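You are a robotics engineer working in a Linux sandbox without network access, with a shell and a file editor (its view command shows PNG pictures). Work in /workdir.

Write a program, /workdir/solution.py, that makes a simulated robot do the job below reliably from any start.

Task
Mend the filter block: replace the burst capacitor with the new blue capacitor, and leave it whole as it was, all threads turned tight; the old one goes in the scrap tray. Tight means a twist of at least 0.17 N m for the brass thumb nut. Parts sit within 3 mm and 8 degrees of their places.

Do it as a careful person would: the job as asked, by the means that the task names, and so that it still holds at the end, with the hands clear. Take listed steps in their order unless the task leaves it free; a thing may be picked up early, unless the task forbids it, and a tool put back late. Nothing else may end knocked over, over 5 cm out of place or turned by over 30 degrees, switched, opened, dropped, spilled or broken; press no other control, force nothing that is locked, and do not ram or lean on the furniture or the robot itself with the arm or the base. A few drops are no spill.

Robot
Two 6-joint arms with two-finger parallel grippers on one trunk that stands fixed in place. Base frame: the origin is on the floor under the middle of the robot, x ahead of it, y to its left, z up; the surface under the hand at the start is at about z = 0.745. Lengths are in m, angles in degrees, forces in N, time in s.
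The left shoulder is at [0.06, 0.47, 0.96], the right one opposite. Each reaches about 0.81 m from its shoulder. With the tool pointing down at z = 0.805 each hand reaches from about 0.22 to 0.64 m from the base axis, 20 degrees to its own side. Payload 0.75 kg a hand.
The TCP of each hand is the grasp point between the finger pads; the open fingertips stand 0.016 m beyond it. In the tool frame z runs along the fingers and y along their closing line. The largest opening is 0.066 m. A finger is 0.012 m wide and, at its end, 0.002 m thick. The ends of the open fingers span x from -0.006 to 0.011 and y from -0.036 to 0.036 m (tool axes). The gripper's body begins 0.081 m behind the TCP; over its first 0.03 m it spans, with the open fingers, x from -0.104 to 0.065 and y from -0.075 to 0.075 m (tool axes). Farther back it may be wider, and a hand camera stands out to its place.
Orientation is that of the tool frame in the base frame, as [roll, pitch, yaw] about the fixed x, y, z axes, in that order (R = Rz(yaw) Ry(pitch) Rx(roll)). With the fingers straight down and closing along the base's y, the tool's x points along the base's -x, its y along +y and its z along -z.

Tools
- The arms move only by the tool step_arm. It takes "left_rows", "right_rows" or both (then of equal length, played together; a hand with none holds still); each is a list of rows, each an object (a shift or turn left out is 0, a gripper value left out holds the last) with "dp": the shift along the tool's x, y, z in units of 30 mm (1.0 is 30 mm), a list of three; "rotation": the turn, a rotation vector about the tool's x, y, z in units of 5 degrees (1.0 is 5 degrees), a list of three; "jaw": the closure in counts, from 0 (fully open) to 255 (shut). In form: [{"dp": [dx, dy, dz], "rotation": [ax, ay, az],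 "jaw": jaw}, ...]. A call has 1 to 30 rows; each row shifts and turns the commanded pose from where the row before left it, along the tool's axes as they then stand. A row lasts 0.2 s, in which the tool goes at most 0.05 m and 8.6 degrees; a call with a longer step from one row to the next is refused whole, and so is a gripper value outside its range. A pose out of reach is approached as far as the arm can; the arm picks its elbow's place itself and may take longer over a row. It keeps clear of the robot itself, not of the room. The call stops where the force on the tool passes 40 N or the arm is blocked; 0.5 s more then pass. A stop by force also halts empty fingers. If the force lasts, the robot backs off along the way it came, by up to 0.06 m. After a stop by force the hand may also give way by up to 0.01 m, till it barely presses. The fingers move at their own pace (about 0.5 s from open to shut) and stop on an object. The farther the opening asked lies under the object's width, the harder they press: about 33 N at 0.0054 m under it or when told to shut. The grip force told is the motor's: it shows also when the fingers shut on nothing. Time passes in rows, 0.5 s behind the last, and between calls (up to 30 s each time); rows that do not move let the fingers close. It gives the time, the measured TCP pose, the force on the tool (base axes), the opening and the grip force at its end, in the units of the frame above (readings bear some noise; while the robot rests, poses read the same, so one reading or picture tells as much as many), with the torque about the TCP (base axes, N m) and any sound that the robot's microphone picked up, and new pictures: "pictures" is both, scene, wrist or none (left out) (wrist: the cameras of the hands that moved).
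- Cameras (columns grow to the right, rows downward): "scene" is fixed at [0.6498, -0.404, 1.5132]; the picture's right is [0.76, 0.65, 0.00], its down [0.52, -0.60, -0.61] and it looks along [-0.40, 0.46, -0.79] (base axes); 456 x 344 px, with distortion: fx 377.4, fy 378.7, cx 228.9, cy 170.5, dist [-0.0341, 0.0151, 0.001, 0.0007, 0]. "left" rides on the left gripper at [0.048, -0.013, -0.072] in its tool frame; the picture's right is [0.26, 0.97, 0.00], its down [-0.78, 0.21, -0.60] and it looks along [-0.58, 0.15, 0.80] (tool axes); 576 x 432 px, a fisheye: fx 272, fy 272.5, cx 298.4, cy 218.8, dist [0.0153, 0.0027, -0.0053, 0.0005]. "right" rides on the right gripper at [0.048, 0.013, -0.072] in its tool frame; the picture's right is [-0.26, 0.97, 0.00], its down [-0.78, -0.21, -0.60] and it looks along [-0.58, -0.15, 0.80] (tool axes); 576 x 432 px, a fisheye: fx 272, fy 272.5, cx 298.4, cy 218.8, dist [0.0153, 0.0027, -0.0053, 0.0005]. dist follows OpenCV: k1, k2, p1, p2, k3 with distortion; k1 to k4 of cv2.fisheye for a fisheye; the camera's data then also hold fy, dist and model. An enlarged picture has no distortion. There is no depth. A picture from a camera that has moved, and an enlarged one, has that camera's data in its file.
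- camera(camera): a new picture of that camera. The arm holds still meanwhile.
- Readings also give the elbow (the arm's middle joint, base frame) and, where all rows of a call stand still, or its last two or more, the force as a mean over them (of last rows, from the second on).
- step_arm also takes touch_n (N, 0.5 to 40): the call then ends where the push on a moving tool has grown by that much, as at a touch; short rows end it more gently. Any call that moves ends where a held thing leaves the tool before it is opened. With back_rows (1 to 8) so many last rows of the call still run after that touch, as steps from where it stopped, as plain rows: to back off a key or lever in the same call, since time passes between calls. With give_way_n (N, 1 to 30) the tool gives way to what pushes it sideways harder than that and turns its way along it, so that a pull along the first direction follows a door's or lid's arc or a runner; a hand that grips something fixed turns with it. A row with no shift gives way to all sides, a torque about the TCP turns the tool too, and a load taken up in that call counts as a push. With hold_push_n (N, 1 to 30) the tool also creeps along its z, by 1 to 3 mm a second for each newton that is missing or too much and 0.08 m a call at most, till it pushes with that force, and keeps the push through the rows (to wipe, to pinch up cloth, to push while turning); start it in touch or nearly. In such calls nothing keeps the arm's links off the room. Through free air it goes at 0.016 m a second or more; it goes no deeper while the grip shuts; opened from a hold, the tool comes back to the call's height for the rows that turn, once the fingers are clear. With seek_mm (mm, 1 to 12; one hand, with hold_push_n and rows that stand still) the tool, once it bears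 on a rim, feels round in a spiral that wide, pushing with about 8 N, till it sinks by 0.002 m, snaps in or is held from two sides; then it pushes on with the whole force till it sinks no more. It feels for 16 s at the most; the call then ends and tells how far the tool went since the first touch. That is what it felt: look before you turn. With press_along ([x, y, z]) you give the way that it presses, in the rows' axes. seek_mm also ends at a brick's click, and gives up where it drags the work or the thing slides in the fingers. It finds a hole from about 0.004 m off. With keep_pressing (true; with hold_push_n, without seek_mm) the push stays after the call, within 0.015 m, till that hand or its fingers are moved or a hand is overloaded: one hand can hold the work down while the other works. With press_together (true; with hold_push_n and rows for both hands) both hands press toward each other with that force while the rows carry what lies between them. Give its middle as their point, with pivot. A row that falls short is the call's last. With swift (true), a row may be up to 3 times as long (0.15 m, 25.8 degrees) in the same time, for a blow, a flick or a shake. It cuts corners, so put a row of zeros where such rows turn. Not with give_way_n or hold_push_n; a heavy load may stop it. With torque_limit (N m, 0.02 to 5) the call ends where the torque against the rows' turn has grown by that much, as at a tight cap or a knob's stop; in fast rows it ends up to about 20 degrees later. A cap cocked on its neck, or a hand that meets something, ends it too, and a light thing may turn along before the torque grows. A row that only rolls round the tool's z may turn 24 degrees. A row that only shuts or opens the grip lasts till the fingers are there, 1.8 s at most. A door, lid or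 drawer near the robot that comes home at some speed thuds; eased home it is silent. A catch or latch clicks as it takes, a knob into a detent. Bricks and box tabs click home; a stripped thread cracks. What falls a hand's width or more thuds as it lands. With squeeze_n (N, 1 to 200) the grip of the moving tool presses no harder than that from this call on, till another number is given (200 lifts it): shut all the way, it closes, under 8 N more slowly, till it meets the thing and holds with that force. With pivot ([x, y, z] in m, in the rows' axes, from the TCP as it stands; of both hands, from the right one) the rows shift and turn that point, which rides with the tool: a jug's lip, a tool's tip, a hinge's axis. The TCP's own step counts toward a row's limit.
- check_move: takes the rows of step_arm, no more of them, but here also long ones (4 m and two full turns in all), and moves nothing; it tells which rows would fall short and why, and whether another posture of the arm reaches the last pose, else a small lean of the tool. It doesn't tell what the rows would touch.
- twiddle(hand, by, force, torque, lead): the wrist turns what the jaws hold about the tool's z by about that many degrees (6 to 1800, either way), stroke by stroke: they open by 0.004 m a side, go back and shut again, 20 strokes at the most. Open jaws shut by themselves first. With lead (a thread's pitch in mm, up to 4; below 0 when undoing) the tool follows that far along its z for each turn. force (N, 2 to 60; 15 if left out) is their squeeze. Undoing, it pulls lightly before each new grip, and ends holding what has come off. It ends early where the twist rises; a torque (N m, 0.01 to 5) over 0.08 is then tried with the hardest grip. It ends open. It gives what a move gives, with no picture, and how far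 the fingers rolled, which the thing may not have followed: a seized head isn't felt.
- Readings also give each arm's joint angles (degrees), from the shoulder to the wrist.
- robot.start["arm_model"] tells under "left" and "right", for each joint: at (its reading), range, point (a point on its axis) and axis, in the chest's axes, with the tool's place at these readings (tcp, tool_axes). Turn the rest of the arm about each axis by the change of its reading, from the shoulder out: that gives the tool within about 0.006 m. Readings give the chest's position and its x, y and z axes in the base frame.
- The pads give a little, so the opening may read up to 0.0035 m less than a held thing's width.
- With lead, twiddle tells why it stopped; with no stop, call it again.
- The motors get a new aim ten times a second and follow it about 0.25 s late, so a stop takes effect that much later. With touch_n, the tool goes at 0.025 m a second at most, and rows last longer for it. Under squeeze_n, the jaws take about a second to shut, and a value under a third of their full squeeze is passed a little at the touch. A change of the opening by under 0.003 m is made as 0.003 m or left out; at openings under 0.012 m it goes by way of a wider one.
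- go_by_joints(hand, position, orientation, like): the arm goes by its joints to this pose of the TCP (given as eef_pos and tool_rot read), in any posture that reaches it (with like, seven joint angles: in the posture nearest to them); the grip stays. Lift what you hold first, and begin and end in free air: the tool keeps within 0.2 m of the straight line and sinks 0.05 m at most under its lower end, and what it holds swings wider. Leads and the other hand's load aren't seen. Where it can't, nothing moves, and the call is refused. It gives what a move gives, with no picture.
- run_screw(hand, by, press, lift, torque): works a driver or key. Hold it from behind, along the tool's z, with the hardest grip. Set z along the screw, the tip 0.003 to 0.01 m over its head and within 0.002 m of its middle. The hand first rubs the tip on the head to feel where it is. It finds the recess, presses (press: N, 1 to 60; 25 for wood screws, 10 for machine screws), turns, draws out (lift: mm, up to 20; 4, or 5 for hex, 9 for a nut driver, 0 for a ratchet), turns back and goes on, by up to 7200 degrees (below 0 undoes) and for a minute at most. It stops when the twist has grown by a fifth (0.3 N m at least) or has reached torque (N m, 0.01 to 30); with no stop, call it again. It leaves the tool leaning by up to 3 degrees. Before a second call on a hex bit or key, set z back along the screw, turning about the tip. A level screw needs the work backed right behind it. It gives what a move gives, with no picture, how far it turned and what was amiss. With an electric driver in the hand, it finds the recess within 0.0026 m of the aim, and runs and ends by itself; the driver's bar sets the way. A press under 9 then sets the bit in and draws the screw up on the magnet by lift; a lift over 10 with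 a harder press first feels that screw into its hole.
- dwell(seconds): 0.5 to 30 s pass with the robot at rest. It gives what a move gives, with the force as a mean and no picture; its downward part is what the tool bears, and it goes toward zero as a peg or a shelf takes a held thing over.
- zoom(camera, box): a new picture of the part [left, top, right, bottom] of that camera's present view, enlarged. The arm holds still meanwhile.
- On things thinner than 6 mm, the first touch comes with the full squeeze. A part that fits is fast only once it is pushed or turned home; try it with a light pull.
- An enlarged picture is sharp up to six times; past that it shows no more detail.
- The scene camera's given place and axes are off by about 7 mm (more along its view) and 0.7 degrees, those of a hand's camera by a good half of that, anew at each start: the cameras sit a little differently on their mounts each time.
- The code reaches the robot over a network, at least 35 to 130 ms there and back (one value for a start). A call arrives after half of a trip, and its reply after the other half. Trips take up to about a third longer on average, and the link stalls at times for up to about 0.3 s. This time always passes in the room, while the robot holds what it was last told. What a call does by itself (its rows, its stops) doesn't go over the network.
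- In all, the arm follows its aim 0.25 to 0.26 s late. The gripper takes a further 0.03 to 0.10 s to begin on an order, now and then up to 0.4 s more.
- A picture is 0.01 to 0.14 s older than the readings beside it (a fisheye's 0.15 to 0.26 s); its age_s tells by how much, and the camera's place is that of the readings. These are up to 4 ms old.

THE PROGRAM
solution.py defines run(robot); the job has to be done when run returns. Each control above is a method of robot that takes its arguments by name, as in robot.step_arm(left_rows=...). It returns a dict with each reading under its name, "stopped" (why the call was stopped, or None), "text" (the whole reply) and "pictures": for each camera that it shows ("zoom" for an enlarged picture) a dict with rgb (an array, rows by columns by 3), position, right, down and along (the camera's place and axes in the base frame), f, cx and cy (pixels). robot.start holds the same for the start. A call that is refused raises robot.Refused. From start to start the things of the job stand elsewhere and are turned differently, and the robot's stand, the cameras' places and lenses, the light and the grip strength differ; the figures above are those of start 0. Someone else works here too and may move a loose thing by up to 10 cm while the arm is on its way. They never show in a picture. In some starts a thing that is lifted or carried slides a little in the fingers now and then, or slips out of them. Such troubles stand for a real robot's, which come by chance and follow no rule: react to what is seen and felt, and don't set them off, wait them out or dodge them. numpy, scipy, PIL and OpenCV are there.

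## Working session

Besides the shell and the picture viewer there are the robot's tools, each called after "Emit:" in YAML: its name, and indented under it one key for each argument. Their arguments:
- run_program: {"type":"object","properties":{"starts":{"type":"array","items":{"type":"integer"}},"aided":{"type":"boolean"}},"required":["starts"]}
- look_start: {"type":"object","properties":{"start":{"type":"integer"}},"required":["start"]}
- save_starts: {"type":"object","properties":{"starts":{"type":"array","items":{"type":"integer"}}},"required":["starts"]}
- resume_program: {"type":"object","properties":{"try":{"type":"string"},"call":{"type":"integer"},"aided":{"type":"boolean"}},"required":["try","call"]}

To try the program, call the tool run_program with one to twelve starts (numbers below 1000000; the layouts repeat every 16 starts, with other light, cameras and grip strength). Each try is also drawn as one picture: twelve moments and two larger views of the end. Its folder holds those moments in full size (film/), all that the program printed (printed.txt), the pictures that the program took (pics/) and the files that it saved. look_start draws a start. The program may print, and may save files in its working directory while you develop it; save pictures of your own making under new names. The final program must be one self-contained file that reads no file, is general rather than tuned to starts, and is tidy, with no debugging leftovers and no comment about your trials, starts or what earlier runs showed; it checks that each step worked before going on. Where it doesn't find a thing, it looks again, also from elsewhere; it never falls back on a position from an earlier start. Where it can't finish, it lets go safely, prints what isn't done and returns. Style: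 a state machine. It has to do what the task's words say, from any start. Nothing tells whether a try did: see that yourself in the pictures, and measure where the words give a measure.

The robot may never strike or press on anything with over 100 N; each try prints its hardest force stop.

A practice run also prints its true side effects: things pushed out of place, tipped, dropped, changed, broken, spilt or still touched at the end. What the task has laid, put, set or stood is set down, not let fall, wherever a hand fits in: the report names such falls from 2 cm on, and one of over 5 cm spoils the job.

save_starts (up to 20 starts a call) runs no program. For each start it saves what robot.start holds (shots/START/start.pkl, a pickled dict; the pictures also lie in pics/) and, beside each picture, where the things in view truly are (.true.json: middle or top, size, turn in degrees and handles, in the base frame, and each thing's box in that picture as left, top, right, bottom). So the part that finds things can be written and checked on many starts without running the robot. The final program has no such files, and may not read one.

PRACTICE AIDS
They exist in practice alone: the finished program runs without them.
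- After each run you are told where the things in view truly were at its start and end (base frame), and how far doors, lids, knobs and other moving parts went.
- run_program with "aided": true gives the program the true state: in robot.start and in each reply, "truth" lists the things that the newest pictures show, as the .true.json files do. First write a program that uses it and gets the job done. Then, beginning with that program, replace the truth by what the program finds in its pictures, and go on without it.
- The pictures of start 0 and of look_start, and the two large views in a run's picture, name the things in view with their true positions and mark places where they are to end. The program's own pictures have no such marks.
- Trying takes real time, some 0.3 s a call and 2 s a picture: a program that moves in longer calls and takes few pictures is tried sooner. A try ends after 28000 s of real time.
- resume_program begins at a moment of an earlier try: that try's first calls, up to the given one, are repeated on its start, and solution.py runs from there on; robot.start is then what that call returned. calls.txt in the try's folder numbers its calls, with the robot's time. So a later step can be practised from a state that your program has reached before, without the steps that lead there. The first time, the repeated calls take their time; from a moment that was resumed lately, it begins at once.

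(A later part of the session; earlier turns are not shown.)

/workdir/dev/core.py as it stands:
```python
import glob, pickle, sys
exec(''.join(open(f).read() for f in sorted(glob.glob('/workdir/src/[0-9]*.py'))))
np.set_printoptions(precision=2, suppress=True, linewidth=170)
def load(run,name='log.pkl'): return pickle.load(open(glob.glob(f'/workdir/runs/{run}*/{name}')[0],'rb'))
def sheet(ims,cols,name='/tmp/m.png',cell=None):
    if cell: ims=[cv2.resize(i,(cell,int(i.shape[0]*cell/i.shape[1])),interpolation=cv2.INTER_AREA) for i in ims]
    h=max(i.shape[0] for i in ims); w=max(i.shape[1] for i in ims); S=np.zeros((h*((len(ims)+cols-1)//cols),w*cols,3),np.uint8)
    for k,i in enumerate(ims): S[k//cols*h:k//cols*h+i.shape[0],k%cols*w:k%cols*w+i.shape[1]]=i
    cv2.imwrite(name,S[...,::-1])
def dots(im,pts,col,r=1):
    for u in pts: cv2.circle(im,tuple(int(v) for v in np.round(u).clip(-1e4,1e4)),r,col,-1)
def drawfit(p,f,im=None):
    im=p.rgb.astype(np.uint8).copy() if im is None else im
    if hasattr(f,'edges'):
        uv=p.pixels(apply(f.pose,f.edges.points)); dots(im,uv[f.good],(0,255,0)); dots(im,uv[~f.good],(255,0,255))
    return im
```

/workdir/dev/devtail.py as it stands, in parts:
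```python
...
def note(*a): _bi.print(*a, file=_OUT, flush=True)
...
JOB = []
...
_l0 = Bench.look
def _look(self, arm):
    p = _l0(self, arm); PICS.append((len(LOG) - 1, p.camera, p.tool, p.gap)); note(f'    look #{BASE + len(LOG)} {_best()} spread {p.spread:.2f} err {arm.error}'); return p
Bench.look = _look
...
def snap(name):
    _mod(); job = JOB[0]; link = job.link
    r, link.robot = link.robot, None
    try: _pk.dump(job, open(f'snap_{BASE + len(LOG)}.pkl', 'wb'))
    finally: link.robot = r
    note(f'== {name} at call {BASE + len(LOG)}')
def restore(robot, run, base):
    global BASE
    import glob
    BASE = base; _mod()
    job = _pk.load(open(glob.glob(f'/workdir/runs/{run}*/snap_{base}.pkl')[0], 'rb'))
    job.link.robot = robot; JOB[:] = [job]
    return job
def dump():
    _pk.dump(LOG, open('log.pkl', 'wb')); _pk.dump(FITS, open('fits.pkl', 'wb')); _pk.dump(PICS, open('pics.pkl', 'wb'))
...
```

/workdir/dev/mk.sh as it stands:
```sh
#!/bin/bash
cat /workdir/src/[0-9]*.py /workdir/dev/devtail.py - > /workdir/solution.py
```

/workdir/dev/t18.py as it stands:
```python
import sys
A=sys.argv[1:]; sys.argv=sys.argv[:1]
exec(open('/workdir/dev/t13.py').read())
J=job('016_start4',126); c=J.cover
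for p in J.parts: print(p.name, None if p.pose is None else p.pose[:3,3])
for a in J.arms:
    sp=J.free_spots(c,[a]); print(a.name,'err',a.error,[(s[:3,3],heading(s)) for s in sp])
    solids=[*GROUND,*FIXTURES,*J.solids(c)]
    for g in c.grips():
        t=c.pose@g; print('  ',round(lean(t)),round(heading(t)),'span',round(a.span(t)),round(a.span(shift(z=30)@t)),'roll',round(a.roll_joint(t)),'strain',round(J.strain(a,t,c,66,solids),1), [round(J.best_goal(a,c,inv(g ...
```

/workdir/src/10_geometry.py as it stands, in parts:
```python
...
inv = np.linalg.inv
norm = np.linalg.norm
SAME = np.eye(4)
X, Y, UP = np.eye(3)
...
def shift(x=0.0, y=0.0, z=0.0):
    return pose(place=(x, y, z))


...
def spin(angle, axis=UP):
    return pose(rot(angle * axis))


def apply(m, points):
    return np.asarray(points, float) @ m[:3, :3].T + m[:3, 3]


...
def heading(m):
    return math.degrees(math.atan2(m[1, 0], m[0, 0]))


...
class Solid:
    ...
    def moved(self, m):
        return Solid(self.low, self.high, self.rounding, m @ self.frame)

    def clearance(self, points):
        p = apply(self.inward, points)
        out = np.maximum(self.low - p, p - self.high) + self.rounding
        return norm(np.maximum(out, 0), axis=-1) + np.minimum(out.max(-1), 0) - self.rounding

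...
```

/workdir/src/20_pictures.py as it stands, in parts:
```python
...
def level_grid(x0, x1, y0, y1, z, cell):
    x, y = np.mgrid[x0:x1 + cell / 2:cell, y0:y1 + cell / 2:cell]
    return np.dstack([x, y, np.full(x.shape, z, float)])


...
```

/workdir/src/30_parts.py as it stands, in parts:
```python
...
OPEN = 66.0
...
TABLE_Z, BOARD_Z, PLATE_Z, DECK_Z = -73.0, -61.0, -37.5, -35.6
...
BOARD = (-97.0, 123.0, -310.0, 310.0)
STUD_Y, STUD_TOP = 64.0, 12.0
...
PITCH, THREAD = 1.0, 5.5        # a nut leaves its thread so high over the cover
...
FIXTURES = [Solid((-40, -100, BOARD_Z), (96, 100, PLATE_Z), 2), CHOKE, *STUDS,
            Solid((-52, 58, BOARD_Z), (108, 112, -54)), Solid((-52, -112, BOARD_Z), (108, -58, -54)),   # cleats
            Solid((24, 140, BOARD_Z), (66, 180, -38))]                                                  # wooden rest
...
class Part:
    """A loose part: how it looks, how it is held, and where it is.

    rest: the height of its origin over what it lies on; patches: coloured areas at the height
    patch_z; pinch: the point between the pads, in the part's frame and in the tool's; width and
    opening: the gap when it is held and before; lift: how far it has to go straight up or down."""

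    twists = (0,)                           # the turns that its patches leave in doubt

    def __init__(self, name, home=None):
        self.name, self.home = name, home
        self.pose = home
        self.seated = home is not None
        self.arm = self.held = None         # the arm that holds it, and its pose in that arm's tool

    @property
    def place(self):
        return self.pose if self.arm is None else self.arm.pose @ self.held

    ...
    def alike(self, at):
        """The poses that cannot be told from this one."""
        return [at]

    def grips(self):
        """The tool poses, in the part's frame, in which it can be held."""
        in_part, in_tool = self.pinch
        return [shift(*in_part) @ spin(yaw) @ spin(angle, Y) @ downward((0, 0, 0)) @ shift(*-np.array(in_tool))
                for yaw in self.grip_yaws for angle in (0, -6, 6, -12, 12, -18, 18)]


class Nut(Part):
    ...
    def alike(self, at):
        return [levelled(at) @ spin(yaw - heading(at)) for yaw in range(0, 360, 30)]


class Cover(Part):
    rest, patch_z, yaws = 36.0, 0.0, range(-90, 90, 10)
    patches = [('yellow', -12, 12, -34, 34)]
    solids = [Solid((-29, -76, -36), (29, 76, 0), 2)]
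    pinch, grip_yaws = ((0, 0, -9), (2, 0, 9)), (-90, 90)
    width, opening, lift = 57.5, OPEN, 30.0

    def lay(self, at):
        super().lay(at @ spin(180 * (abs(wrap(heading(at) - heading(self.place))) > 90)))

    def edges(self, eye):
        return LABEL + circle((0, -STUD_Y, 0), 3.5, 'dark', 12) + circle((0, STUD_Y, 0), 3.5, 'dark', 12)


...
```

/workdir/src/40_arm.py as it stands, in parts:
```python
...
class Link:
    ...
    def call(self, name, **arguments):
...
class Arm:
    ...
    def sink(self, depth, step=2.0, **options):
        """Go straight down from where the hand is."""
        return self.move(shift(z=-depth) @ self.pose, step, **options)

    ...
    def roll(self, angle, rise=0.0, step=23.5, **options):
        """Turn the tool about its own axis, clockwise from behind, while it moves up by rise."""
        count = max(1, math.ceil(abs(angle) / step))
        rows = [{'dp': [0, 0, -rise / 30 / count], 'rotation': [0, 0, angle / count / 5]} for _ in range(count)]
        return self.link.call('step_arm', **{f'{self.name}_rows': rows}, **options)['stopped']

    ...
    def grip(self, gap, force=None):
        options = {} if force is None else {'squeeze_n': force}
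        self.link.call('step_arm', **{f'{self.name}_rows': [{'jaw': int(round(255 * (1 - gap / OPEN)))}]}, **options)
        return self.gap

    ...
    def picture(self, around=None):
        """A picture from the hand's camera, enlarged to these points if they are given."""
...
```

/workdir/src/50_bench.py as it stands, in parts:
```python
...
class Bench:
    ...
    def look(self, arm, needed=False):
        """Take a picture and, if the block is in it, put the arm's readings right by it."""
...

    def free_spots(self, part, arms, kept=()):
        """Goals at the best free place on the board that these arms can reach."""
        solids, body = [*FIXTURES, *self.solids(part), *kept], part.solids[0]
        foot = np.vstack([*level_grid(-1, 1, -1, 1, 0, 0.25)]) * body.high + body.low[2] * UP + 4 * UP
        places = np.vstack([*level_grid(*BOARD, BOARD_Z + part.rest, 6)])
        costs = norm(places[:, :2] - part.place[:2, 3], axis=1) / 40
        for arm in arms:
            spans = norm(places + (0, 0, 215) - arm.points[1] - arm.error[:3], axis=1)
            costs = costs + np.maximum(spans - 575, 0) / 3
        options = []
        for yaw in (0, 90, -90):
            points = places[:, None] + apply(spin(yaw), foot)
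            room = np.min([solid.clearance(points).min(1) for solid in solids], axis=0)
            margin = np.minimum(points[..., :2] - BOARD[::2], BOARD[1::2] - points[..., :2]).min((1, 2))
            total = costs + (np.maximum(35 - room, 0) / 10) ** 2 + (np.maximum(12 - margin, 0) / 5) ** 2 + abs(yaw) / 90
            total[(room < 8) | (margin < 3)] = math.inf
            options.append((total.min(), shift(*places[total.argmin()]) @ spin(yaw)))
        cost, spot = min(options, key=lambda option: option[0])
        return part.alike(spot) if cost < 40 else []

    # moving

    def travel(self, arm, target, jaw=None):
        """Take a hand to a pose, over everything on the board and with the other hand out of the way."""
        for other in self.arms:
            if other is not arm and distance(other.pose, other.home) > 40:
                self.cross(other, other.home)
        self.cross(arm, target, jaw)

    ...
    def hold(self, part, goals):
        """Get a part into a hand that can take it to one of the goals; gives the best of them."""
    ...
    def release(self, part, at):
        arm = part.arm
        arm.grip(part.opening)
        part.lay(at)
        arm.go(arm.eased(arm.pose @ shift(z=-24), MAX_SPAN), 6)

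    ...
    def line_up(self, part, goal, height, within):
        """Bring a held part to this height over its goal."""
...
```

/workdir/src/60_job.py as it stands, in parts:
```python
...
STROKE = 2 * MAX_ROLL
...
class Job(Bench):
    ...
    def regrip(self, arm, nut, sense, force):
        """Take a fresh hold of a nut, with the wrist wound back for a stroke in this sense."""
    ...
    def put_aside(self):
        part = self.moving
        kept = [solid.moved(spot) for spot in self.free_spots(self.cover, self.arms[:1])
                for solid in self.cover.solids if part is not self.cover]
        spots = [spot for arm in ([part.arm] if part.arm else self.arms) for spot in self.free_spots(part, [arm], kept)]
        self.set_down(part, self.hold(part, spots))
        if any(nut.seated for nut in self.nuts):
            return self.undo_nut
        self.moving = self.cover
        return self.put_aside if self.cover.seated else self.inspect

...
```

```bash
cd /workdir && cat > dev/ed.py <<'E'
def sub(p,a,b,n=1):
    p=P_(p); s=open(p).read(); assert s.count(a)>=1,(p,a); open(p,'w').write(s.replace(a,b) if n==0 else s.replace(a,b,n))
def cut(p,a,b,new):
    p=P_(p); s=open(p).read(); i=s.index(a); j=s.index(b,i+1) if b else len(s); open(p,'w').write(s[:i]+new+s[j:])
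def P_(p):
    import glob
    return glob.glob(f'/workdir/src/{p}*')[0] if '/' not in p else p
E
python3 - <<'E'
exec(open('/workdir/dev/ed.py').read())
cut('50',"    def free_spots(","    # moving",'''    def free_spots(self, part, arms, kept=()):
        """Goals at the best free place on the board that these arms can reach."""
        solids, body = [*FIXTURES, *self.solids(part), *kept], part.solids[0]
        foot = np.vstack([*level_grid(-1, 1, -1, 1, 0, 0.25)]) * body.high + body.low[2] * UP + 4 * UP
        places = np.vstack([*level_grid(*BOARD, BOARD_Z + part.rest, 5)])
        costs = norm(places[:, :2] - part.place[:2, 3], axis=1) / 40
        for arm in arms:
            spans = norm(places + (0, 0, 215) - arm.points[1] - arm.error[:3], axis=1)
            costs = costs + np.maximum(spans - 565, 0) / 3
        options = []
        for yaw in (0, 90, -90):
            points = places[:, None] + apply(spin(yaw), foot)
            room = np.min([solid.clearance(points).min(1) for solid in solids], axis=0)
            margin = np.minimum(points[..., :2] - BOARD[::2], BOARD[1::2] - points[..., :2]).min((1, 2))
            total = costs + (np.maximum(35 - room, 0) / 9) ** 2 + (np.maximum(12 - margin, 0) / 7) ** 2 + abs(yaw) / 90
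            total[(room < 8) | (margin < part.margin)] = math.inf
            options.append((total.min(), shift(*places[total.argmin()]) @ spin(yaw)))
        cost, spot = min(options, key=lambda option: option[0])
        return part.alike(spot) if cost < 45 else []

''')
sub('30',"    twists = (0,)                           # the turns that its patches leave in doubt\n","    twists = (0,)                           # the turns that its patches leave in doubt\n    margin = 5.0                            # how far inside the board's edge it is laid\n")
sub('30',"    width, opening, lift = 57.5, OPEN, 30.0\n","    width, opening, lift, margin = 57.5, OPEN, 30.0, -12.0\n")
sub('60',"""        kept = [solid.moved(spot) for spot in self.free_spots(self.cover, self.arms[:1])
                for solid in self.cover.solids if part is not self.cover]
""","""        kept = [solid.moved(spot) for arm in self.arms if part is not self.cover
                for spot in self.free_spots(self.cover, [arm]) for solid in self.cover.solids]
""")
E
python3 dev/t18.py | grep -v "strain inf"; cat dev/t11.py
```

```text
left nut [-26.54 160.87 -59.91]
right nut [ -74.29 -154.48  -61.34]
cover [0. 0. 0.]
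capacitor [  0. -38. -21.]
capacitor [  0.   0. -21.]
capacitor [  0.  38. -21.]
new capacitor [-13.7  236.22 -51.18]
scrap tray [  26.76 -226.25  -63.4 ]
left err [-2.92  6.42  0.49 -0.79  0.    0.21] [(array([-77., 205., -25.]), 0.0)]
   12 90 span 582 586 roll -39 strain 4.9 [np.float64(3.5)]
   18 90 span 566 569 roll -40 strain 4.9 [np.float64(5.0)]
   12 -90 span 579 583 roll 141 strain 5.1 [np.float64(4.3)]
   18 -90 span 563 566 roll 139 strain 5.9 [np.float64(5.8)]
right err [ 0.69  9.13 -0.82  0.87  1.22  0.41] []
   0 90 span 577 581 roll 141 strain 1.6 
   6 90 span 560 564 roll 140 strain 2.9 
   12 90 span 543 547 roll 138 strain 4.4 
   18 90 span 527 531 roll 137 strain 5.9 
   0 -90 span 580 584 roll -39 strain 1.3 
   6 -90 span 563 567 roll -40 strain 1.9 
   12 -90 span 546 550 roll -41 strain 3.4 
   18 -90 span 530 534 roll -43 strain 4.9 
from core import *
import time
class R:
    Refused=Exception
for s in (0,1,3,4,9,10):
    r=R(); r.start=pickle.load(open(f'/workdir/shots/{s}/start.pkl','rb'))
    j=Job(r); t=time.time(); j.find_the_block(); print(s,j.link.origin[:3,3],heading(j.link.origin),round(time.time()-t,1))
    import json
    T={t['name']:t for c in ('scene','left','right') for t in json.load(open(f'/workdir/shots/{s}/pics/000_{c}.true.json'))['things'] if 'centre' in t}
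    c=np.array(T['grey filter cover']['centre'])*1000; j.link.origin=shift(c[0],c[1],818); j.arms=[Arm(j.link,a.name) for a in j.arms]
    b=np.array(T['blue capacitor']['centre'])*1000-c; j.new.lay(shift(b[0],b[1],-50)@spin(T['blue capacitor']['yaw']+90)); j.tray.lay(shift(23,-225,-57))
    def sh(tag,p,goals):
        t=time.time(); r=j.plan(p,goals)
        if r is None: print('  ',tag,None); return
        c,g=j.best_goal(r[0],p,r[2],goals); T=g@inv(r[2])
        print('  ',tag,r[0].name,'pick lean %.0f yaw %.0f j %.0f span %.0f'%(lean(r[1]),heading(r[1])-180,r[0].roll_joint(r[1]),r[0].span(r[1])),'goal',g[:3,3],'yaw %.0f lean %.0f cost %.1f'%(heading(g),lean(T),c),round(time.time()-t,1)); return g
    t=time.time(); spot=j.free_spots(j.cover,j.arms[:1])[0]; kept=[x.moved(spot) for x in j.cover.solids]
    for n in j.nuts:
        arm=min(j.arms,key=lambda a:a.span(n.pose@downward((0,0,18))))
        n.lay(sh(n.name,n,j.free_spots(n,[arm],kept)))
    arm=min(j.arms,key=lambda a:a.span(downward((0,0,0))))
    j.cover.lay(sh('cover',j.cover,j.free_spots(j.cover,[arm])))
    j.old=j.fitted[1]; g=sh('old',j.old,j.tray_goals()); j.old.pose=None
    sh('new',j.new,j.new.alike(shift(z=SLOT_Z)))
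```

```bash
cd /workdir && dev/mk.sh <<'E'
def tr(word):
    o = JOB[0].link.call('camera', camera='scene')
    return [(x['name'], (apply(inv(JOB[0].link.origin), 1000 * np.array(x['centre']))).round(1).tolist(), x.get('yaw'), x.get('tilt')) for x in o['truth'] if any(w in x['name'] for w in word.split(',')) and 'centre' in x]
def run(robot):
    J = restore(robot, '016_start13', 148)
    try:
        c = J.cover
        goal = J.hold(c, [SAME]); a = c.arm
        J.line_up(c, goal, 18, 0.5)
        note('lined', c.place[:3, 3], heading(c.place), tr('cover,block'))
        snap('lined')
        a.picture(apply(c.place, [(-10, 54, 0), (10, 74, 0)]))
        a.sink(34, 1.5, touch_n=5)
        note('sunk', c.place[:3, 3], heading(c.place), tr('cover,block'))
        a.picture()
    except Exception:
        note(_tb.format_exc())
    finally:
        dump()
E
```

```text
(no output)
```

Emit:
resume_program:
  try: "016_start13"
  call: 148
  aided: true

```text
start 13: the program ran to its end; ended at 261 s after 1 calls; force stops 0; side effects: none; picture: runs/021_start13/film.png
truly, at the start (base frame, m): grey filter cover middle [0.425, 0.03, 0.8], turned -90.0 degrees; blue capacitor middle [0.347, 0.036, 0.768], turned -103.0 degrees; brass thumb nut middle [0.425, 0.094, 0.823], turned -90.0 degrees; brass thumb nut middle [0.425, -0.034, 0.823], turned -90.0 degrees; scrap tray top [0.448, -0.195, 0.761], turned -90.0 degrees; scrap tray middle [0.448, -0.195, 0.769], turned -90.0 degrees; filter block middle [0.453, 0.03, 0.793], turned -90.0 degrees; filter board middle [0.438, 0.03, 0.761], turned -90.0 degrees; speaker plug middle [0.578, -0.17, 0.752], turned -177.0 degrees; spare preamp valve middle [0.635, 0.245, 0.798], turned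 -90.0 degrees; dummy load middle [0.658, -0.09, 0.781], turned -90.0 degrees; spare rectifier valve middle [0.63, 0.36, 0.815], turned -90.0 degrees; valve rack middle [0.615, 0.3, 0.756], turned -90.0 degrees
truly, at the end (base frame, m): grey filter cover middle [0.386, 0.249, 0.775], turned -89.0 degrees; blue capacitor middle [0.424, 0.067, 0.797], turned -90.0 degrees; blue capacitor middle [0.347, 0.036, 0.768], turned -103.0 degrees; blue capacitor middle [0.424, -0.009, 0.797], turned -90.0 degrees; brass thumb nut middle [0.464, 0.256, 0.762], turned 173.0 degrees; brass thumb nut middle [0.351, -0.127, 0.762], turned 128.0 degrees; burst capacitor middle [0.424, 0.029, 0.797], turned -90.0 degrees; scrap tray top [0.448, -0.195, 0.761], turned -90.0 degrees; filter block middle [0.452, 0.029, 0.793], turned -90.0 degrees; filter board middle [0.438, 0.03, 0.761], turned -90.0 degrees; valve rack middle [0.615, 0.3, 0.756], turned -90.0 degrees; spare preamp valve middle [0.635, 0.245, 0.798], turned -90.0 degrees; spare rectifier valve middle [0.63, 0.36, 0.815], turned -90.0 degrees; spare power valve middle [0.63, 0.42, 0.817], turned -90.0 degrees; scrap tray middle [0.448, -0.195, 0.769], turned -90.0 degrees; valve type knob middle [0.761, 0.32, 0.829], turned to -0.0 degrees (shut -50.0, open 100.0)
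truly, parts that move: test button slides from 0 (shut) to 2 (open) mm: -0 at the start, -0 to -0 on the way, -0 at the end; valve type knob turns from -50 (shut) to 100 (open) degrees: -0 at the start, -0 to -0 on the way, -0 at the end; bench outlet switch turns from -12 (shut) to 12 (open) degrees: -12 at the start, -12 to -12 on the way, -12 at the end; valve tester switch turns from -12 (shut) to 12 (open) degrees: -12 at the start, -12 to -12 on the way, -12 at the end
```

```bash
cd /workdir && d=$(ls -d runs/* | tail -1); echo $d; cut -c1-250 $d/trace.txt
```

```text
runs/021_start13
  #149 t=261 l play/cross n=3  p=[-38.6 217.5  24.5] tilt=[-0.2 -0. ] j=-57 sp=402 F=[0.8, 1.2, -2.4] tw=0.02 gap=66.0  
Traceback (most recent call last):
  File "solution.py", line 1383, in run
    goal = J.hold(c, [SAME]); a = c.arm
  File "solution.py", line 1081, in hold
    if part.arm is not None or self.pick(part, goals):
                               ~~~~~~~~~^^^^^^^^^^^^^
  File "solution.py", line 1023, in pick
    tool = self.close_in(arm, part, inv(part.pose) @ tool)
  File "solution.py", line 1041, in close_in
    picture = self.look(arm, part.seated)
TypeError: _look() takes 2 positional arguments but 3 were given
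```

```bash
cd /workdir && sed -i 's/^def _look(self, arm):/def _look(self, arm, *a):/; s/p = _l0(self, arm);/p = _l0(self, arm, *a);/' dev/devtail.py solution.py && cat >> dev/devtail.py <<'E'
def tr(word):
    o = JOB[0].link.call('camera', camera='scene')
    return [(x['name'], (apply(inv(JOB[0].link.origin), 1000 * np.array(x['centre']))).round(1).tolist(), x.get('yaw'), x.get('tilt')) for x in o['truth'] if any(w in x['name'] for w in word.split(',')) and 'centre' in x]
def resume(robot, run, base, f):
    J = restore(robot, run, base)
    try: f(J)
    except Exception: note(_tb.format_exc())
    finally: dump()
E
cat > dev/last.sh <<'E'
#!/bin/bash
cd /workdir; d=$(ls -d runs/* | tail -1); echo $d; cut -c1-${1:-230} $d/trace.txt | sed 's/np.float64//g; s/  */ /g'
E
chmod +x dev/last.sh
```

```text
(no output)
```

Emit:
resume_program:
  try: "016_start13"
  call: 148
  aided: true

```text
start 13: the program ran to its end; ended at 297 s after 38 calls; force stops 0; side effects: ht cover is still touched; picture: runs/022_start13/film.png
truly, at the start (base frame, m): grey filter cover middle [0.425, 0.03, 0.8], turned -90.0 degrees; blue capacitor middle [0.347, 0.036, 0.768], turned -103.0 degrees; brass thumb nut middle [0.425, 0.094, 0.823], turned -90.0 degrees; brass thumb nut middle [0.425, -0.034, 0.823], turned -90.0 degrees; scrap tray top [0.448, -0.195, 0.761], turned -90.0 degrees; scrap tray middle [0.448, -0.195, 0.769], turned -90.0 degrees; filter block middle [0.453, 0.03, 0.793], turned -90.0 degrees; filter board middle [0.438, 0.03, 0.761], turned -90.0 degrees; speaker plug middle [0.578, -0.17, 0.752], turned -177.0 degrees; spare preamp valve middle [0.635, 0.245, 0.798], turned -90.0 degrees; dummy load middle [0.658, -0.09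, 0.781], turned -90.0 degrees; spare rectifier valve middle [0.63, 0.36, 0.815], turned -90.0 degrees; valve rack middle [0.615, 0.3, 0.756], turned -90.0 degrees
truly, at the end (base frame, m): grey filter cover middle [0.425, 0.032, 0.815], turned -90.0 degrees; blue capacitor middle [0.347, 0.036, 0.768], turned -103.0 degrees; brass thumb nut middle [0.464, 0.256, 0.762], turned 173.0 degrees; brass thumb nut middle [0.351, -0.127, 0.762], turned 128.0 degrees; scrap tray top [0.448, -0.195, 0.761], turned -90.0 degrees; filter block middle [0.452, 0.029, 0.793], turned -90.0 degrees; filter board middle [0.438, 0.03, 0.761], turned -90.0 degrees; scrap tray middle [0.448, -0.195, 0.769], turned -90.0 degrees; dummy load middle [0.658, -0.09, 0.781], turned -90.0 degrees; speaker plug middle [0.578, -0.17, 0.752], turned -177.0 degrees; amplifier plug middle [0.755, 0.022, 0.793], turned -90.0 degrees; valve rack middle [0.615, 0.3, 0.756], turned -90.0 degrees; speaker lead middle [0.624, -0.315, 0.748]
truly, parts that move: test button slides from 0 (shut) to 2 (open) mm: -0 at the start, -0 to -0 on the way, -0 at the end
```

```bash
cd /workdir && dev/last.sh 260
```

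```text
runs/022_start13
 #149 t=261 l play/cross n=3 p=[-38.6 217.5 24.5] tilt=[-0.2 -0. ] j=-57 sp=402 F=[0.8, 1.2, -2.4] tw=0.02 gap=66.0 
 look #150 share 0.83 of 1 spread 1.32 err [-0.54 4.03 3.3 -0.58 1.31 4.35]
 recognise cover True share 0.97 of 1 [-37.73 219.85 -22.07] yaw 1 lean 0.5 [([-38.0, 216.0, -43.0], -89.0, 0)]
 #151 t=262 l play/cross n=3 p=[-36.4 215.3 1.7] tilt=[0.7 0.2] j=-56 sp=398 F=[0.0, -0.5, 0.8] tw=-0.01 gap=66.0 
 look #152 share 0.73 of 2 spread 1.44 err [-0.76 3.62 4.45 0.07 1.36 4.75]
 recognise cover True share 0.97 of 1 [-38.35 219.17 -20.84] yaw 1 lean 1.2 [([-38.0, 216.0, -43.0], -89.0, 0)]
 #153 t=264 l play/enclose n=3 p=[-38.8 217.6 -0.9] tilt=[-0.1 1.7] j=-56 sp=398 F=[0.1, 0.3, 0.8] tw=-0.03 gap=66.0 
 #154 t=266 l play/enclose n=8 {'touch_n': 8} p=[-38.5 217.3 -19.2] tilt=[0.4 1.1] j=-56 sp=394 F=[0.2, -1.1, 0.5] tw=0.06 gap=66.0 
 #155 t=267 l play/enclose n=2 {'touch_n': 8} p=[-38.6 217.6 -23. ] tilt=[0.1 1.3] j=-56 sp=394 F=[-3.3, 1.9, 2.0] tw=0.00 gap=66.0 
 #156 t=268 l grip/take n=1 {'squeeze_n': 200} p=[-38.5 217.6 -23. ] tilt=[0.1 1.3] j=-56 sp=394 F=[-2.0, 1.3, 1.0] tw=-0.01 gap=57.3 
 #157 t=272 l play/lift n=14 p=[-39.6 219. 10. ] tilt=[0. 1.5] j=-56 sp=397 F=[-0.1, 1.0, -3.5] tw=0.00 gap=57.3 
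 #158 t=273 l play/cross n=3 p=[-41.2 220.6 65. ] tilt=[0. 1.5] j=-57 sp=408 F=[-0.3, -0.2, -3.0] tw=0.01 gap=57.3 
 #159 t=276 l play/cross n=13 p=[ 2.2 -0.2 60.3] tilt=[0. 0.6] j=-44 sp=584 F=[-4.3, 6.3, -2.5] tw=-0.04 gap=57.3 
 #160 t=278 l play/cross n=5 p=[ 1.8 -3.7 25.9] tilt=[ 0.1 -0.4] j=-44 sp=578 F=[0.5, -0.5, 0.0] tw=-0.00 gap=57.3 
 look #161 share 0.95 of 1 spread 2.35 err [-0.16 3.04 2.42 0.23 2.04 4.11]
 regard #162 cover True share 0.96 of 1 held [-0.17 0.26 -2.1 ] change [-1.77 0.26 -0.02 0.11 -0.31 0.01] place [ 2.72 -4.46 26.02] [([2.0, -5.0, 6.0], -91.0, 2)]
 #163 t=279 l play/line_up n=3 p=[ 0.8 -0.5 17.9] tilt=[-0.9 0.6] j=-43 sp=576 F=[1.3, -1.2, 3.8] tw=-0.04 gap=57.3 
 #164 t=280 l play/line_up n=3 p=[ 1.1 -0.6 17.4] tilt=[-0.8 0.6] j=-43 sp=576 F=[4.6, -2.2, 9.5] tw=-0.13 gap=57.3 
 #165 t=281 l play/line_up n=3 p=[ 0.7 -0.4 17.4] tilt=[-0.9 0.6] j=-43 sp=575 F=[1.4, 0.1, 5.1] tw=-0.04 gap=57.3 
 #166 t=282 l play/line_up n=3 p=[ 0.5 -0.4 17.4] tilt=[-0.6 0.1] j=-43 sp=574 F=[3.5, -3.4, 11.3] tw=0.02 gap=57.3 
 #167 t=284 l play/line_up n=3 p=[ 0.4 -0.3 17.5] tilt=[-0.4 -0.2] j=-43 sp=572 F=[3.7, -2.5, 10.2] tw=-0.01 gap=57.3 
 look #168 share 0.96 of 1 spread 1.39 err [ 0.89 6.19 1.18 -0.95 2.16 3.45]
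 regard #169 cover True share 0.96 of 1 held [-0.59 0.33 -1.98] change [-0.42 0.07 0.13 0.18 1.53 0.03] place [ 1.76 2.32 18.27] [([0.0, -1.0, 0.0], -91.0, 1)]
 #170 t=285 l play/line_up n=3 p=[ 1. 2.7 16.2] tilt=[-0.2 -1.2] j=-42 sp=572 F=[2.1, 0.3, 10.9] tw=-0.14 gap=57.3 
 #171 t=286 l play/line_up n=3 p=[ 0.6 2.8 16.5] tilt=[ 0.4 -1.1] j=-42 sp=571 F=[3.4, -1.2, 11.1] tw=-0.15 gap=57.3 
 #172 t=287 l play/line_up n=3 p=[ 0.5 2.6 16.5] tilt=[ 0.4 -1.1] j=-42 sp=571 F=[0.3, 2.9, 7.3] tw=-0.07 gap=57.3 
 #173 t=288 l play/line_up n=3 p=[-1. 0.3 9.8] tilt=[-0. -1.5] j=-42 sp=571 F=[1.6, -0.5, 0.4] tw=0.07 gap=57.3 
 #174 t=290 l play/line_up n=3 p=[-1.2 0.6 12.8] tilt=[-0.3 -1.2] j=-42 sp=572 F=[-0.5, 4.5, -4.0] tw=0.00 gap=57.3 
 look #175 share 0.96 of 1 spread 1.26 err [ 1. 6.22 0.71 -0.91 2.11 3.44]
 regard #176 cover True share 0.96 of 1 held [-0.64 0.37 -2.05] change [-0.05 0.04 -0.07 0.13 0.39 0.03] place [-0.72 0.02 14.38] [([-3.0, -3.0, -4.0], -90.0, 1)]
 #177 t=291 l play/line_up n=3 p=[-0.9 1.3 14.1] tilt=[-0.2 -0.8] j=-42 sp=573 F=[-1.9, 4.1, -2.2] tw=-0.01 gap=57.3 
 #178 t=292 l play/line_up n=3 p=[-0.8 0.9 16.1] tilt=[-0.3 -0.7] j=-42 sp=574 F=[-2.6, 5.9, -1.1] tw=0.11 gap=57.3 
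 #179 t=293 l play/line_up n=3 p=[-3.5 -3.1 17.3] tilt=[-0.4 -0.8] j=-42 sp=575 F=[-4.4, 4.7, -1.3] tw=0.04 gap=57.3 
 #180 t=294 l play/line_up n=3 p=[-2.6 -2.5 16.2] tilt=[ 1.1 -1.3] j=-42 sp=570 F=[4.9, -5.4, -2.5] tw=-0.05 gap=57.3 
 #181 t=296 l play/line_up n=3 p=[-0.1 2.3 16.3] tilt=[ 0.6 -1.3] j=-42 sp=569 F=[2.7, -4.8, -2.3] tw=0.02 gap=57.3 
lined [ 0.26 1.71 18.38] 0.09016011238564327 [('grey filter cover', [-0.6, -1.3, 0.0], -90.0, 0), ('filter block', [26.4, -4.5, -25.0], -90.0, 0)]
== lined at call 182
 #184 t=297 l play/ n=23 {'touch_n': 5} p=[-0.1 3. 13. ] tilt=[ 0.7 -1.5] j=-42 sp=568 F=[0.9, -1.1, 1.2] tw=-0.01 gap=57.3 stopped in row 2 (left hand): the force on the tool changed by as much as was asked; the commanded pose now lies on the row's line, a
sunk [ 0.26 2.42 15.09] 0.10067609517435266 [('grey filter cover', [-0.6, -1.3, -3.0], -90.0, 0), ('filter block', [26.4, -4.5, -25.0], -90.0, 0)]
```

```bash
cd /workdir && cat > dev/show.py <<'E'
import sys
exec(open('/workdir/dev/core.py').read())
d=glob.glob(f'/workdir/runs/{sys.argv[1]}*')[0] if sys.argv[1]!='-' else sorted(glob.glob('/workdir/runs/*'))[-1]
base=int(sys.argv[2]); cols=int(sys.argv[3]); cell=int(sys.argv[4])
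LOG=pickle.load(open(d+'/log.pkl','rb')); F=pickle.load(open(d+'/fits.pkl','rb')); ims=[]
for c in sys.argv[5:]:
    n=int(c.rstrip('n'))-base-1; im=list(LOG[n][3]['pictures'].values())[0]['rgb'].copy()
    if not c.endswith('n'):
        for who in {f[1] for f in F if f[0]==n}:
            f=max([f for f in F if f[0]==n and f[1]==who],key=lambda f:f[4])
            dots(im,f[2][f[3]],(0,255,0)); dots(im,f[2][~f[3]],(255,0,255))
    ims.append(im)
sheet(ims,cols,cell=cell)
E
python3 dev/show.py - 148 3 480 175 176 183
```

```text
(no output)
```

View /tmp/m.png

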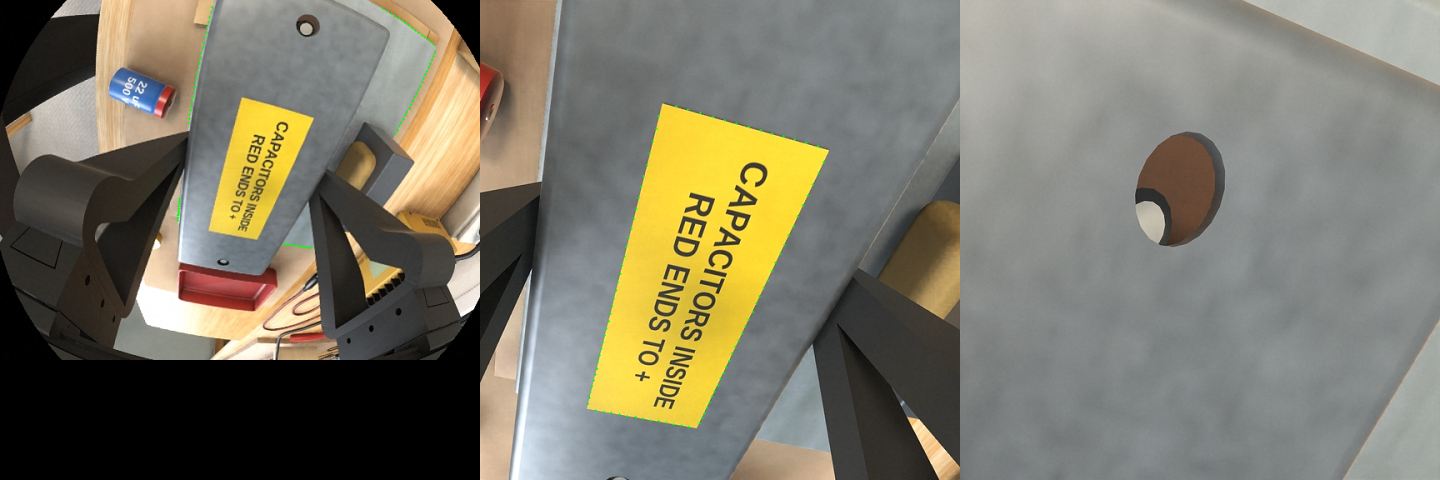

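```bash
cd /workdir && dev/mk.sh <<'E'
def exp(J):
    c = J.cover; a = c.arm
    a.sink(20, 1.5, touch_n=4)
    note('sunk', c.place[:3, 3], heading(c.place))
    o = J.link.call('step_arm', left_rows=[{'dp': [0, 0, 0]}] * 2, hold_push_n=8, seek_mm=5)
    note(o['text'].split('chest axes')[1][:900])
    note('seek', c.place[:3, 3], heading(c.place), tr('cover,block'))
    a.lead[:] = 0
    J.release(c, SAME); c.seated = True
    J.travel(a, shift(z=44) @ c.grips()[0]); J.look(a)
    note(tr('cover,block'))
    snap('covered')
    n = J.nuts[0]
    J.hold(n, [n.home]); a = n.arm
    J.line_up(n, n.home, STUD_TOP + 7, 0.4)
    note('lined', n.place[:3, 3], tr('nut,block'))
    snap('lined')
    a.sink(28, 1.5, touch_n=4)
    note('sunk', n.place[:3, 3], tr('nut,block'))
def run(robot): resume(robot, '022', 182, exp)
E
```

```text
(no output)
```

Emit:
resume_program:
  try: "022_start13"
  call: 182
  aided: true

```text
start 13: the program ran to its end; ended at 336 s after 35 calls; force stops 0; side effects: ht nut0 is still touched; picture: runs/023_start13/film.png
truly, at the start (base frame, m): grey filter cover middle [0.425, 0.03, 0.8], turned -90.0 degrees; blue capacitor middle [0.347, 0.036, 0.768], turned -103.0 degrees; brass thumb nut middle [0.425, 0.094, 0.823], turned -90.0 degrees; brass thumb nut middle [0.425, -0.034, 0.823], turned -90.0 degrees; scrap tray top [0.448, -0.195, 0.761], turned -90.0 degrees; scrap tray middle [0.448, -0.195, 0.769], turned -90.0 degrees; filter block middle [0.453, 0.03, 0.793], turned -90.0 degrees; filter board middle [0.438, 0.03, 0.761], turned -90.0 degrees; speaker plug middle [0.578, -0.17, 0.752], turned -177.0 degrees; spare preamp valve middle [0.635, 0.245, 0.798], turned -90.0 degrees; dummy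 load middle [0.658, -0.09, 0.781], turned -90.0 degrees; spare rectifier valve middle [0.63, 0.36, 0.815], turned -90.0 degrees; valve rack middle [0.615, 0.3, 0.756], turned -90.0 degrees
truly, at the end (base frame, m): grey filter cover middle [0.425, 0.029, 0.8], turned -90.0 degrees; blue capacitor middle [0.347, 0.036, 0.768], turned -103.0 degrees; brass thumb nut middle [0.425, 0.092, 0.834], turned -154.0 degrees; brass thumb nut middle [0.351, -0.128, 0.762], turned 128.0 degrees; scrap tray top [0.448, -0.195, 0.761], turned -90.0 degrees; filter block middle [0.452, 0.029, 0.793], turned -90.0 degrees; filter board middle [0.438, 0.03, 0.761], turned -90.0 degrees; glass fuse middle [0.587, 0.26, 0.779], turned -90.0 degrees; valve rack middle [0.615, 0.3, 0.756], turned -90.0 degrees; scrap tray middle [0.448, -0.195, 0.769], turned -90.0 degrees; dummy load middle [0.658, -0.09, 0.781], turned -90.0 degrees; speaker plug middle [0.578, -0.17, 0.752], turned -177.0 degrees; bench outlet switch middle [0.759, 0.1, 0.784], turned to -12.0 degrees (shut -12.0, open 12.0); test button middle [0.767, 0.205, 0.822], slid to -0.0 (shut 0.0, open 0.002); speaker lead middle [0.624, -0.315, 0.748]; valve tester middle [0.82, 0.295, 0.782], turned -90.0 degrees
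truly, parts that move: bench outlet switch turns from -12 (shut) to 12 (open) degrees: -12 at the start, -12 to -12 on the way, -12 at the end; test button slides from 0 (shut) to 2 (open) mm: -0 at the start, -0 to -0 on the way, -0 at the end
```

```bash
cd /workdir && dev/last.sh 600
```

```text
runs/023_start13
 #183 t=297 l play/ n=14 {'touch_n': 4} p=[-0.4 2.9 13. ] tilt=[ 0.6 -1.5] j=-42 sp=568 F=[-0.2, 2.5, -0.8] tw=-0.01 gap=57.3 stopped in row 2 (left hand): the force on the tool changed by as much as was asked; the commanded pose now lies on the row's line, as far along as th 
sunk [-0.03 2.32 15.09] 0.09812358228231455
 #184 t=303 l exp/ n=2 {'hold_push_n': 8, 'seek_mm': 5} p=[-0. -1.1 -2. ] tilt=[ 0.2 -1.4] j=-42 sp=571 F=[-1.8, 1.6, 0.0] tw=0.03 gap=57.3 stopped in row 2 (left hand): it sank and bears again, or is held from two sides; the commanded pose is now the measured one 
: [[1.0, 0.0, 0.0], [0.0, 1.0, 0.0], [0.0, 0.0, 1.0]]
stopped in row 2 (left hand): it sank and bears again, or is held from two sides; the commanded pose is now the measured one
seek [ 0.36 -1.68 0.08] -0.11523750131269397 [('grey filter cover', [-0.6, -4.3, -18.0], -90.0, 0), ('filter block', [26.4, -4.5, -25.0], -90.0, 0)]
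 #186 t=304 l grip/release n=1 p=[ 0.2 -2.3 -2. ] tilt=[ 0.2 -1.7] j=-42 sp=571 F=[1.7, -1.8, 0.6] tw=0.01 gap=66.0 
 #187 t=305 l play/release n=4 p=[-1.4 0.6 17. ] tilt=[-0.4 -0.9] j=-42 sp=573 F=[-0.5, -1.2, -2.0] tw=0.07 gap=66.0 
 #188 t=306 l play/cross n=3 p=[ 1.5 -0.4 42.8] tilt=[-0.1 -0.1] j=-42 sp=581 F=[-3.0, 3.9, -1.2] tw=-0.05 gap=66.0 
 look #189 share 0.99 of 1 spread 0.21 err [ 0. 7.13 -0.48 -1.21 1.55 3.16]
[('grey filter cover', [-0.6, -4.3, -18.0], -90.0, 0), ('filter block', [26.4, -4.5, -25.0], -90.0, 0)]
== covered at call 190
 #191 t=307 l play/cross n=1 p=[ 0.5 0.7 52.7] tilt=[ 0.7 -0.4] j=-42 sp=583 F=[1.0, -0.2, -1.8] tw=0.03 gap=66.0 
 #192 t=310 l play/cross n=9 p=[ 40.1 221.4 52.7] tilt=[-1.7 -0.4] j=-4 sp=477 F=[3.3, -2.2, -0.2] tw=-0.04 gap=66.0 
 #193 t=311 l play/cross n=4 p=[ 39.4 225. 10.3] tilt=[-0.4 -0.1] j=-3 sp=463 F=[0.2, 0.1, 1.4] tw=-0.01 gap=38.1 
 look #194 share 0.93 of 1 spread 3.24 err [ 0.45 4.98 0.3 -1.76 1.47 4.22]
 recognise left nut True share 0.97 of 1 [ 40.16 225.51 -62.03] yaw -37 lean 0.2 [([40.0, 222.0, -56.0], 173.0, 0), ([-75.0, -161.0, -56.0], 128.0, 0)]
 #195 t=313 l play/cross n=4 p=[ 40.4 224.1 -18.5] tilt=[ 0.8 -0.2] j=-9 sp=456 F=[0.4, -1.0, 1.1] tw=0.01 gap=38.1 
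 look #196 share 0.88 of 1 spread 1.97 err [ 0.58 2.41 0.57 -0.74 1.58 4.55]
 recognise left nut True share 0.97 of 1 [ 40.25 222.99 -61.98] yaw -37 lean 0.2 [([40.0, 222.0, -56.0], 173.0, 0), ([-75.0, -161.0, -56.0], 128.0, 0)]
 #197 t=314 l play/enclose n=3 p=[ 39.5 221.1 -21.7] tilt=[0.5 0.1] j=-10 sp=455 F=[-0.4, -1.0, 0.9] tw=0.05 gap=38.1 
 #198 t=315 l play/enclose n=3 p=[ 38.5 223. -22.7] tilt=[0.3 0.5] j=-10 sp=454 F=[-0.1, 0.4, 0.2] tw=-0.02 gap=38.1 
 #199 t=316 l play/enclose n=3 p=[ 39.8 223.9 -23. ] tilt=[0.6 0.6] j=-10 sp=454 F=[-1.1, 1.2, 1.4] tw=0.03 gap=38.1 
 #200 t=318 l play/enclose n=8 {'touch_n': 8} p=[ 40.8 222.3 -42.3] tilt=[ 0.6 -0.2] j=-10 sp=453 F=[-0.2, 0.3, 0.1] tw=0.02 gap=38.1 
 #201 t=319 l grip/take n=1 {'squeeze_n': 200} p=[ 40.7 222.3 -42.3] tilt=[ 0.6 -0.3] j=-10 sp=453 F=[-0.4, -0.4, 3.4] tw=0.02 gap=22.3 
 #202 t=322 l play/lift n=9 p=[ 40.1 223. -20.6] tilt=[ 0.5 -0.3] j=-11 sp=454 F=[0.2, -0.8, -2.3] tw=-0.01 gap=22.3 
 #203 t=323 l play/cross n=5 p=[ 39.7 223.6 50.7] tilt=[ 0.3 -0.2] j=-11 sp=465 F=[0.4, -1.3, -1.9] tw=0.01 gap=22.3 
 #204 t=326 l play/cross n=10 p=[ 2.5 63.9 50.1] tilt=[-0.5 1.5] j=42 sp=538 F=[-4.2, 3.4, -0.4] tw=-0.08 gap=22.3 
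 #205 t=327 l play/cross n=3 p=[ 0.8 62.7 46.3] tilt=[ 0.4 -0.2] j=43 sp=531 F=[4.1, -4.0, -1.3] tw=-0.01 gap=22.3 
 look #206 share 0.84 of 1 spread 0.25 err [ 0.79 7.77 0.03 -0.97 1.74 3.58]
 regard #207 left nut True share 0.57 of 5 held [ 1.01 0.27 17.79] change [ 0.04 0.27 -1.85 0.38 0.12 0.01] place [ 0.12 68.2 27.94] [([-0.0, 63.0, 34.0], -155.0, 1), ([-75.0, -161.0, -56.0], 128.0, 0)]
 #208 t=328 l play/line_up n=3 p=[ 1.2 64. 39.6] tilt=[ 0.1 -1.4] j=43 sp=531 F=[0.2, -0.5, 1.7] tw=-0.05 gap=22.3 
 #209 t=330 l play/line_up n=3 p=[-0.1 65.7 36. ] tilt=[-1.1 -0.4] j=44 sp=534 F=[-3.2, 3.8, -0.7] tw=-0.02 gap=22.3 
 #210 t=331 l play/line_up n=3 p=[ 3.4 63.6 36.2] tilt=[ 0.3 -0.2] j=44 sp=535 F=[-1.2, 2.0, -0.2] tw=-0.05 gap=22.3 
 #211 t=332 l play/line_up n=3 p=[ 1.4 63.4 36.2] tilt=[-0.2 -0.2] j=44 sp=535 F=[-0.8, 0.5, 0.2] tw=0.03 gap=22.3 
 #212 t=333 l play/line_up n=3 p=[ 1. 63.6 36.1] tilt=[-0.3 -0.1] j=44 sp=535 F=[0.0, 0.7, -0.4] tw=0.03 gap=22.3 
 look #213 share 0.96 of 1 spread 0.23 err [ 1.14 7.49 -0.09 -0.97 1.74 3.6 ]
 regard #214 left nut True share 0.55 of 5 held [ 1.12 0.25 17.59] change [ 0.11 -0.03 -0.2 0.23 0.08 -0. ] place [ 0.18 63.57 18.42] [([-0.0, 59.0, 24.0], -154.0, 2), ([-75.0, -161.0, -56.0], 128.0, 0)]
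lined [ 0.18 63.57 18.42] [('brass thumb nut', [-0.2, 58.7, 24.0], -154.0, 2), ('brass thumb nut', [-75.5, -160.9, -56.0], 128.0, 0), ('filter block', [26.4, -4.5, -25.0], -90.0, 0)]
== lined at call 215
 #216 t=336 l play/ n=19 {'touch_n': 4} p=[ 1.6 63.4 28.7] tilt=[-0.2 -0.1] j=44 sp=533 F=[1.6, -1.1, 0.7] tw=0.05 gap=22.3 stopped in row 9 (left hand): the force on the tool changed by as much as was asked; the commanded pose now lies on the row's line, as far along as th 
sunk [ 0.41 63.57 11.12] [('brass thumb nut', [-0.2, 58.7, 16.0], -154.0, 2), ('brass thumb nut', [-75.5, -160.9, -56.0], 128.0, 0), ('filter block', [26.4, -4.5, -25.0], -90.0, 0)]
```

```bash
cd /workdir && dev/mk.sh <<'E'
def nutinfo():
    o = JOB[0].link.call('camera', camera='left')
    return [{k: v for k, v in x.items() if k not in ('box', 'size')} for x in o['truth'] if 'nut' in x['name']][:1]
def exp(J):
    n = J.nuts[0]; a = n.arm
    a.sink(28, 1.5, touch_n=4)
    o = J.link.call('step_arm', left_rows=[{'dp': [0, 0, 0]}] * 2, hold_push_n=5, seek_mm=3)
    note(o['text'].split('chest axes')[1][50:900])
    note('seek', n.place[:3, 3], nutinfo())
    a.lead[:] = 0
    n.arm, n.pose, n.seated, n.turns = None, n.home, True, THREAD
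    for k in range(9):
        J.regrip(a, n, 1, 15)
        before = n.height; n.turns -= STROKE / 360
        st = a.roll(STROKE, n.height - before, torque_limit=0.1)
        note('stroke', k, nutinfo())
        if st: break
    snap('down')
    for lim in (0.2, 0.3, 0.4, 0.5, 0.6):
        J.regrip(a, n, 1, 200)
        a.roll(60, 0, 2, torque_limit=lim)
        o = J.link.call('dwell', seconds=0.6)
        note('tight', lim, a.twist, a.gap, nutinfo())
    a.grip(38)
def run(robot): resume(robot, '023', 215, exp)
E
```

```text
(no output)
```

Emit:
resume_program:
  try: "023_start13"
  call: 215
  aided: true

```text
start 13: the program ran to its end; ended at 482 s after 83 calls; force stops 0; side effects: none; picture: runs/024_start13/film.png
truly, at the start (base frame, m): grey filter cover middle [0.425, 0.03, 0.8], turned -90.0 degrees; blue capacitor middle [0.347, 0.036, 0.768], turned -103.0 degrees; brass thumb nut middle [0.425, 0.094, 0.823], turned -90.0 degrees; brass thumb nut middle [0.425, -0.034, 0.823], turned -90.0 degrees; scrap tray top [0.448, -0.195, 0.761], turned -90.0 degrees; scrap tray middle [0.448, -0.195, 0.769], turned -90.0 degrees; filter block middle [0.453, 0.03, 0.793], turned -90.0 degrees; filter board middle [0.438, 0.03, 0.761], turned -90.0 degrees; speaker plug middle [0.578, -0.17, 0.752], turned -177.0 degrees; spare preamp valve middle [0.635, 0.245, 0.798], turned -90.0 degrees; dummy load middle [0.658, -0.09, 0.781], turned -90.0 degrees; spare rectifier valve middle [0.63, 0.36, 0.815], turned -90.0 degrees; valve rack middle [0.615, 0.3, 0.756], turned -90.0 degrees
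truly, at the end (base frame, m): grey filter cover middle [0.425, 0.03, 0.8], turned -90.0 degrees; blue capacitor middle [0.347, 0.036, 0.768], turned -103.0 degrees; brass thumb nut middle [0.424, 0.095, 0.823], turned -12.0 degrees; brass thumb nut middle [0.351, -0.127, 0.762], turned 128.0 degrees; scrap tray top [0.448, -0.195, 0.761], turned -90.0 degrees; filter block middle [0.452, 0.031, 0.793], turned -90.0 degrees; filter board middle [0.438, 0.03, 0.761], turned -90.0 degrees; spare preamp valve middle [0.635, 0.245, 0.798], turned -90.0 degrees; scrap tray middle [0.448, -0.195, 0.769], turned -90.0 degrees; dummy load middle [0.658, -0.09, 0.781], turned -90.0 degrees; valve rack middle [0.615, 0.3, 0.756], turned -90.0 degrees; speaker plug middle [0.578, -0.17, 0.752], turned -177.0 degrees; amplifier plug middle [0.755, 0.022, 0.793], turned -90.0 degrees; bench outlet switch middle [0.759, 0.1, 0.784], turned to -12.0 degrees (shut -12.0, open 12.0); test button middle [0.767, 0.205, 0.822], slid to -0.0 (shut 0.0, open 0.002); speaker lead middle [0.624, -0.315, 0.748]
truly, parts that move: bench outlet switch turns from -12 (shut) to 12 (open) degrees: -12 at the start, -12 to -12 on the way, -12 at the end; test button slides from 0 (shut) to 2 (open) mm: -0 at the start, -0 to -0 on the way, -0 at the end; valve type knob turns from -50 (shut) to 100 (open) degrees: -0 at the start, -0 to -0 on the way, -0 at the end
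```

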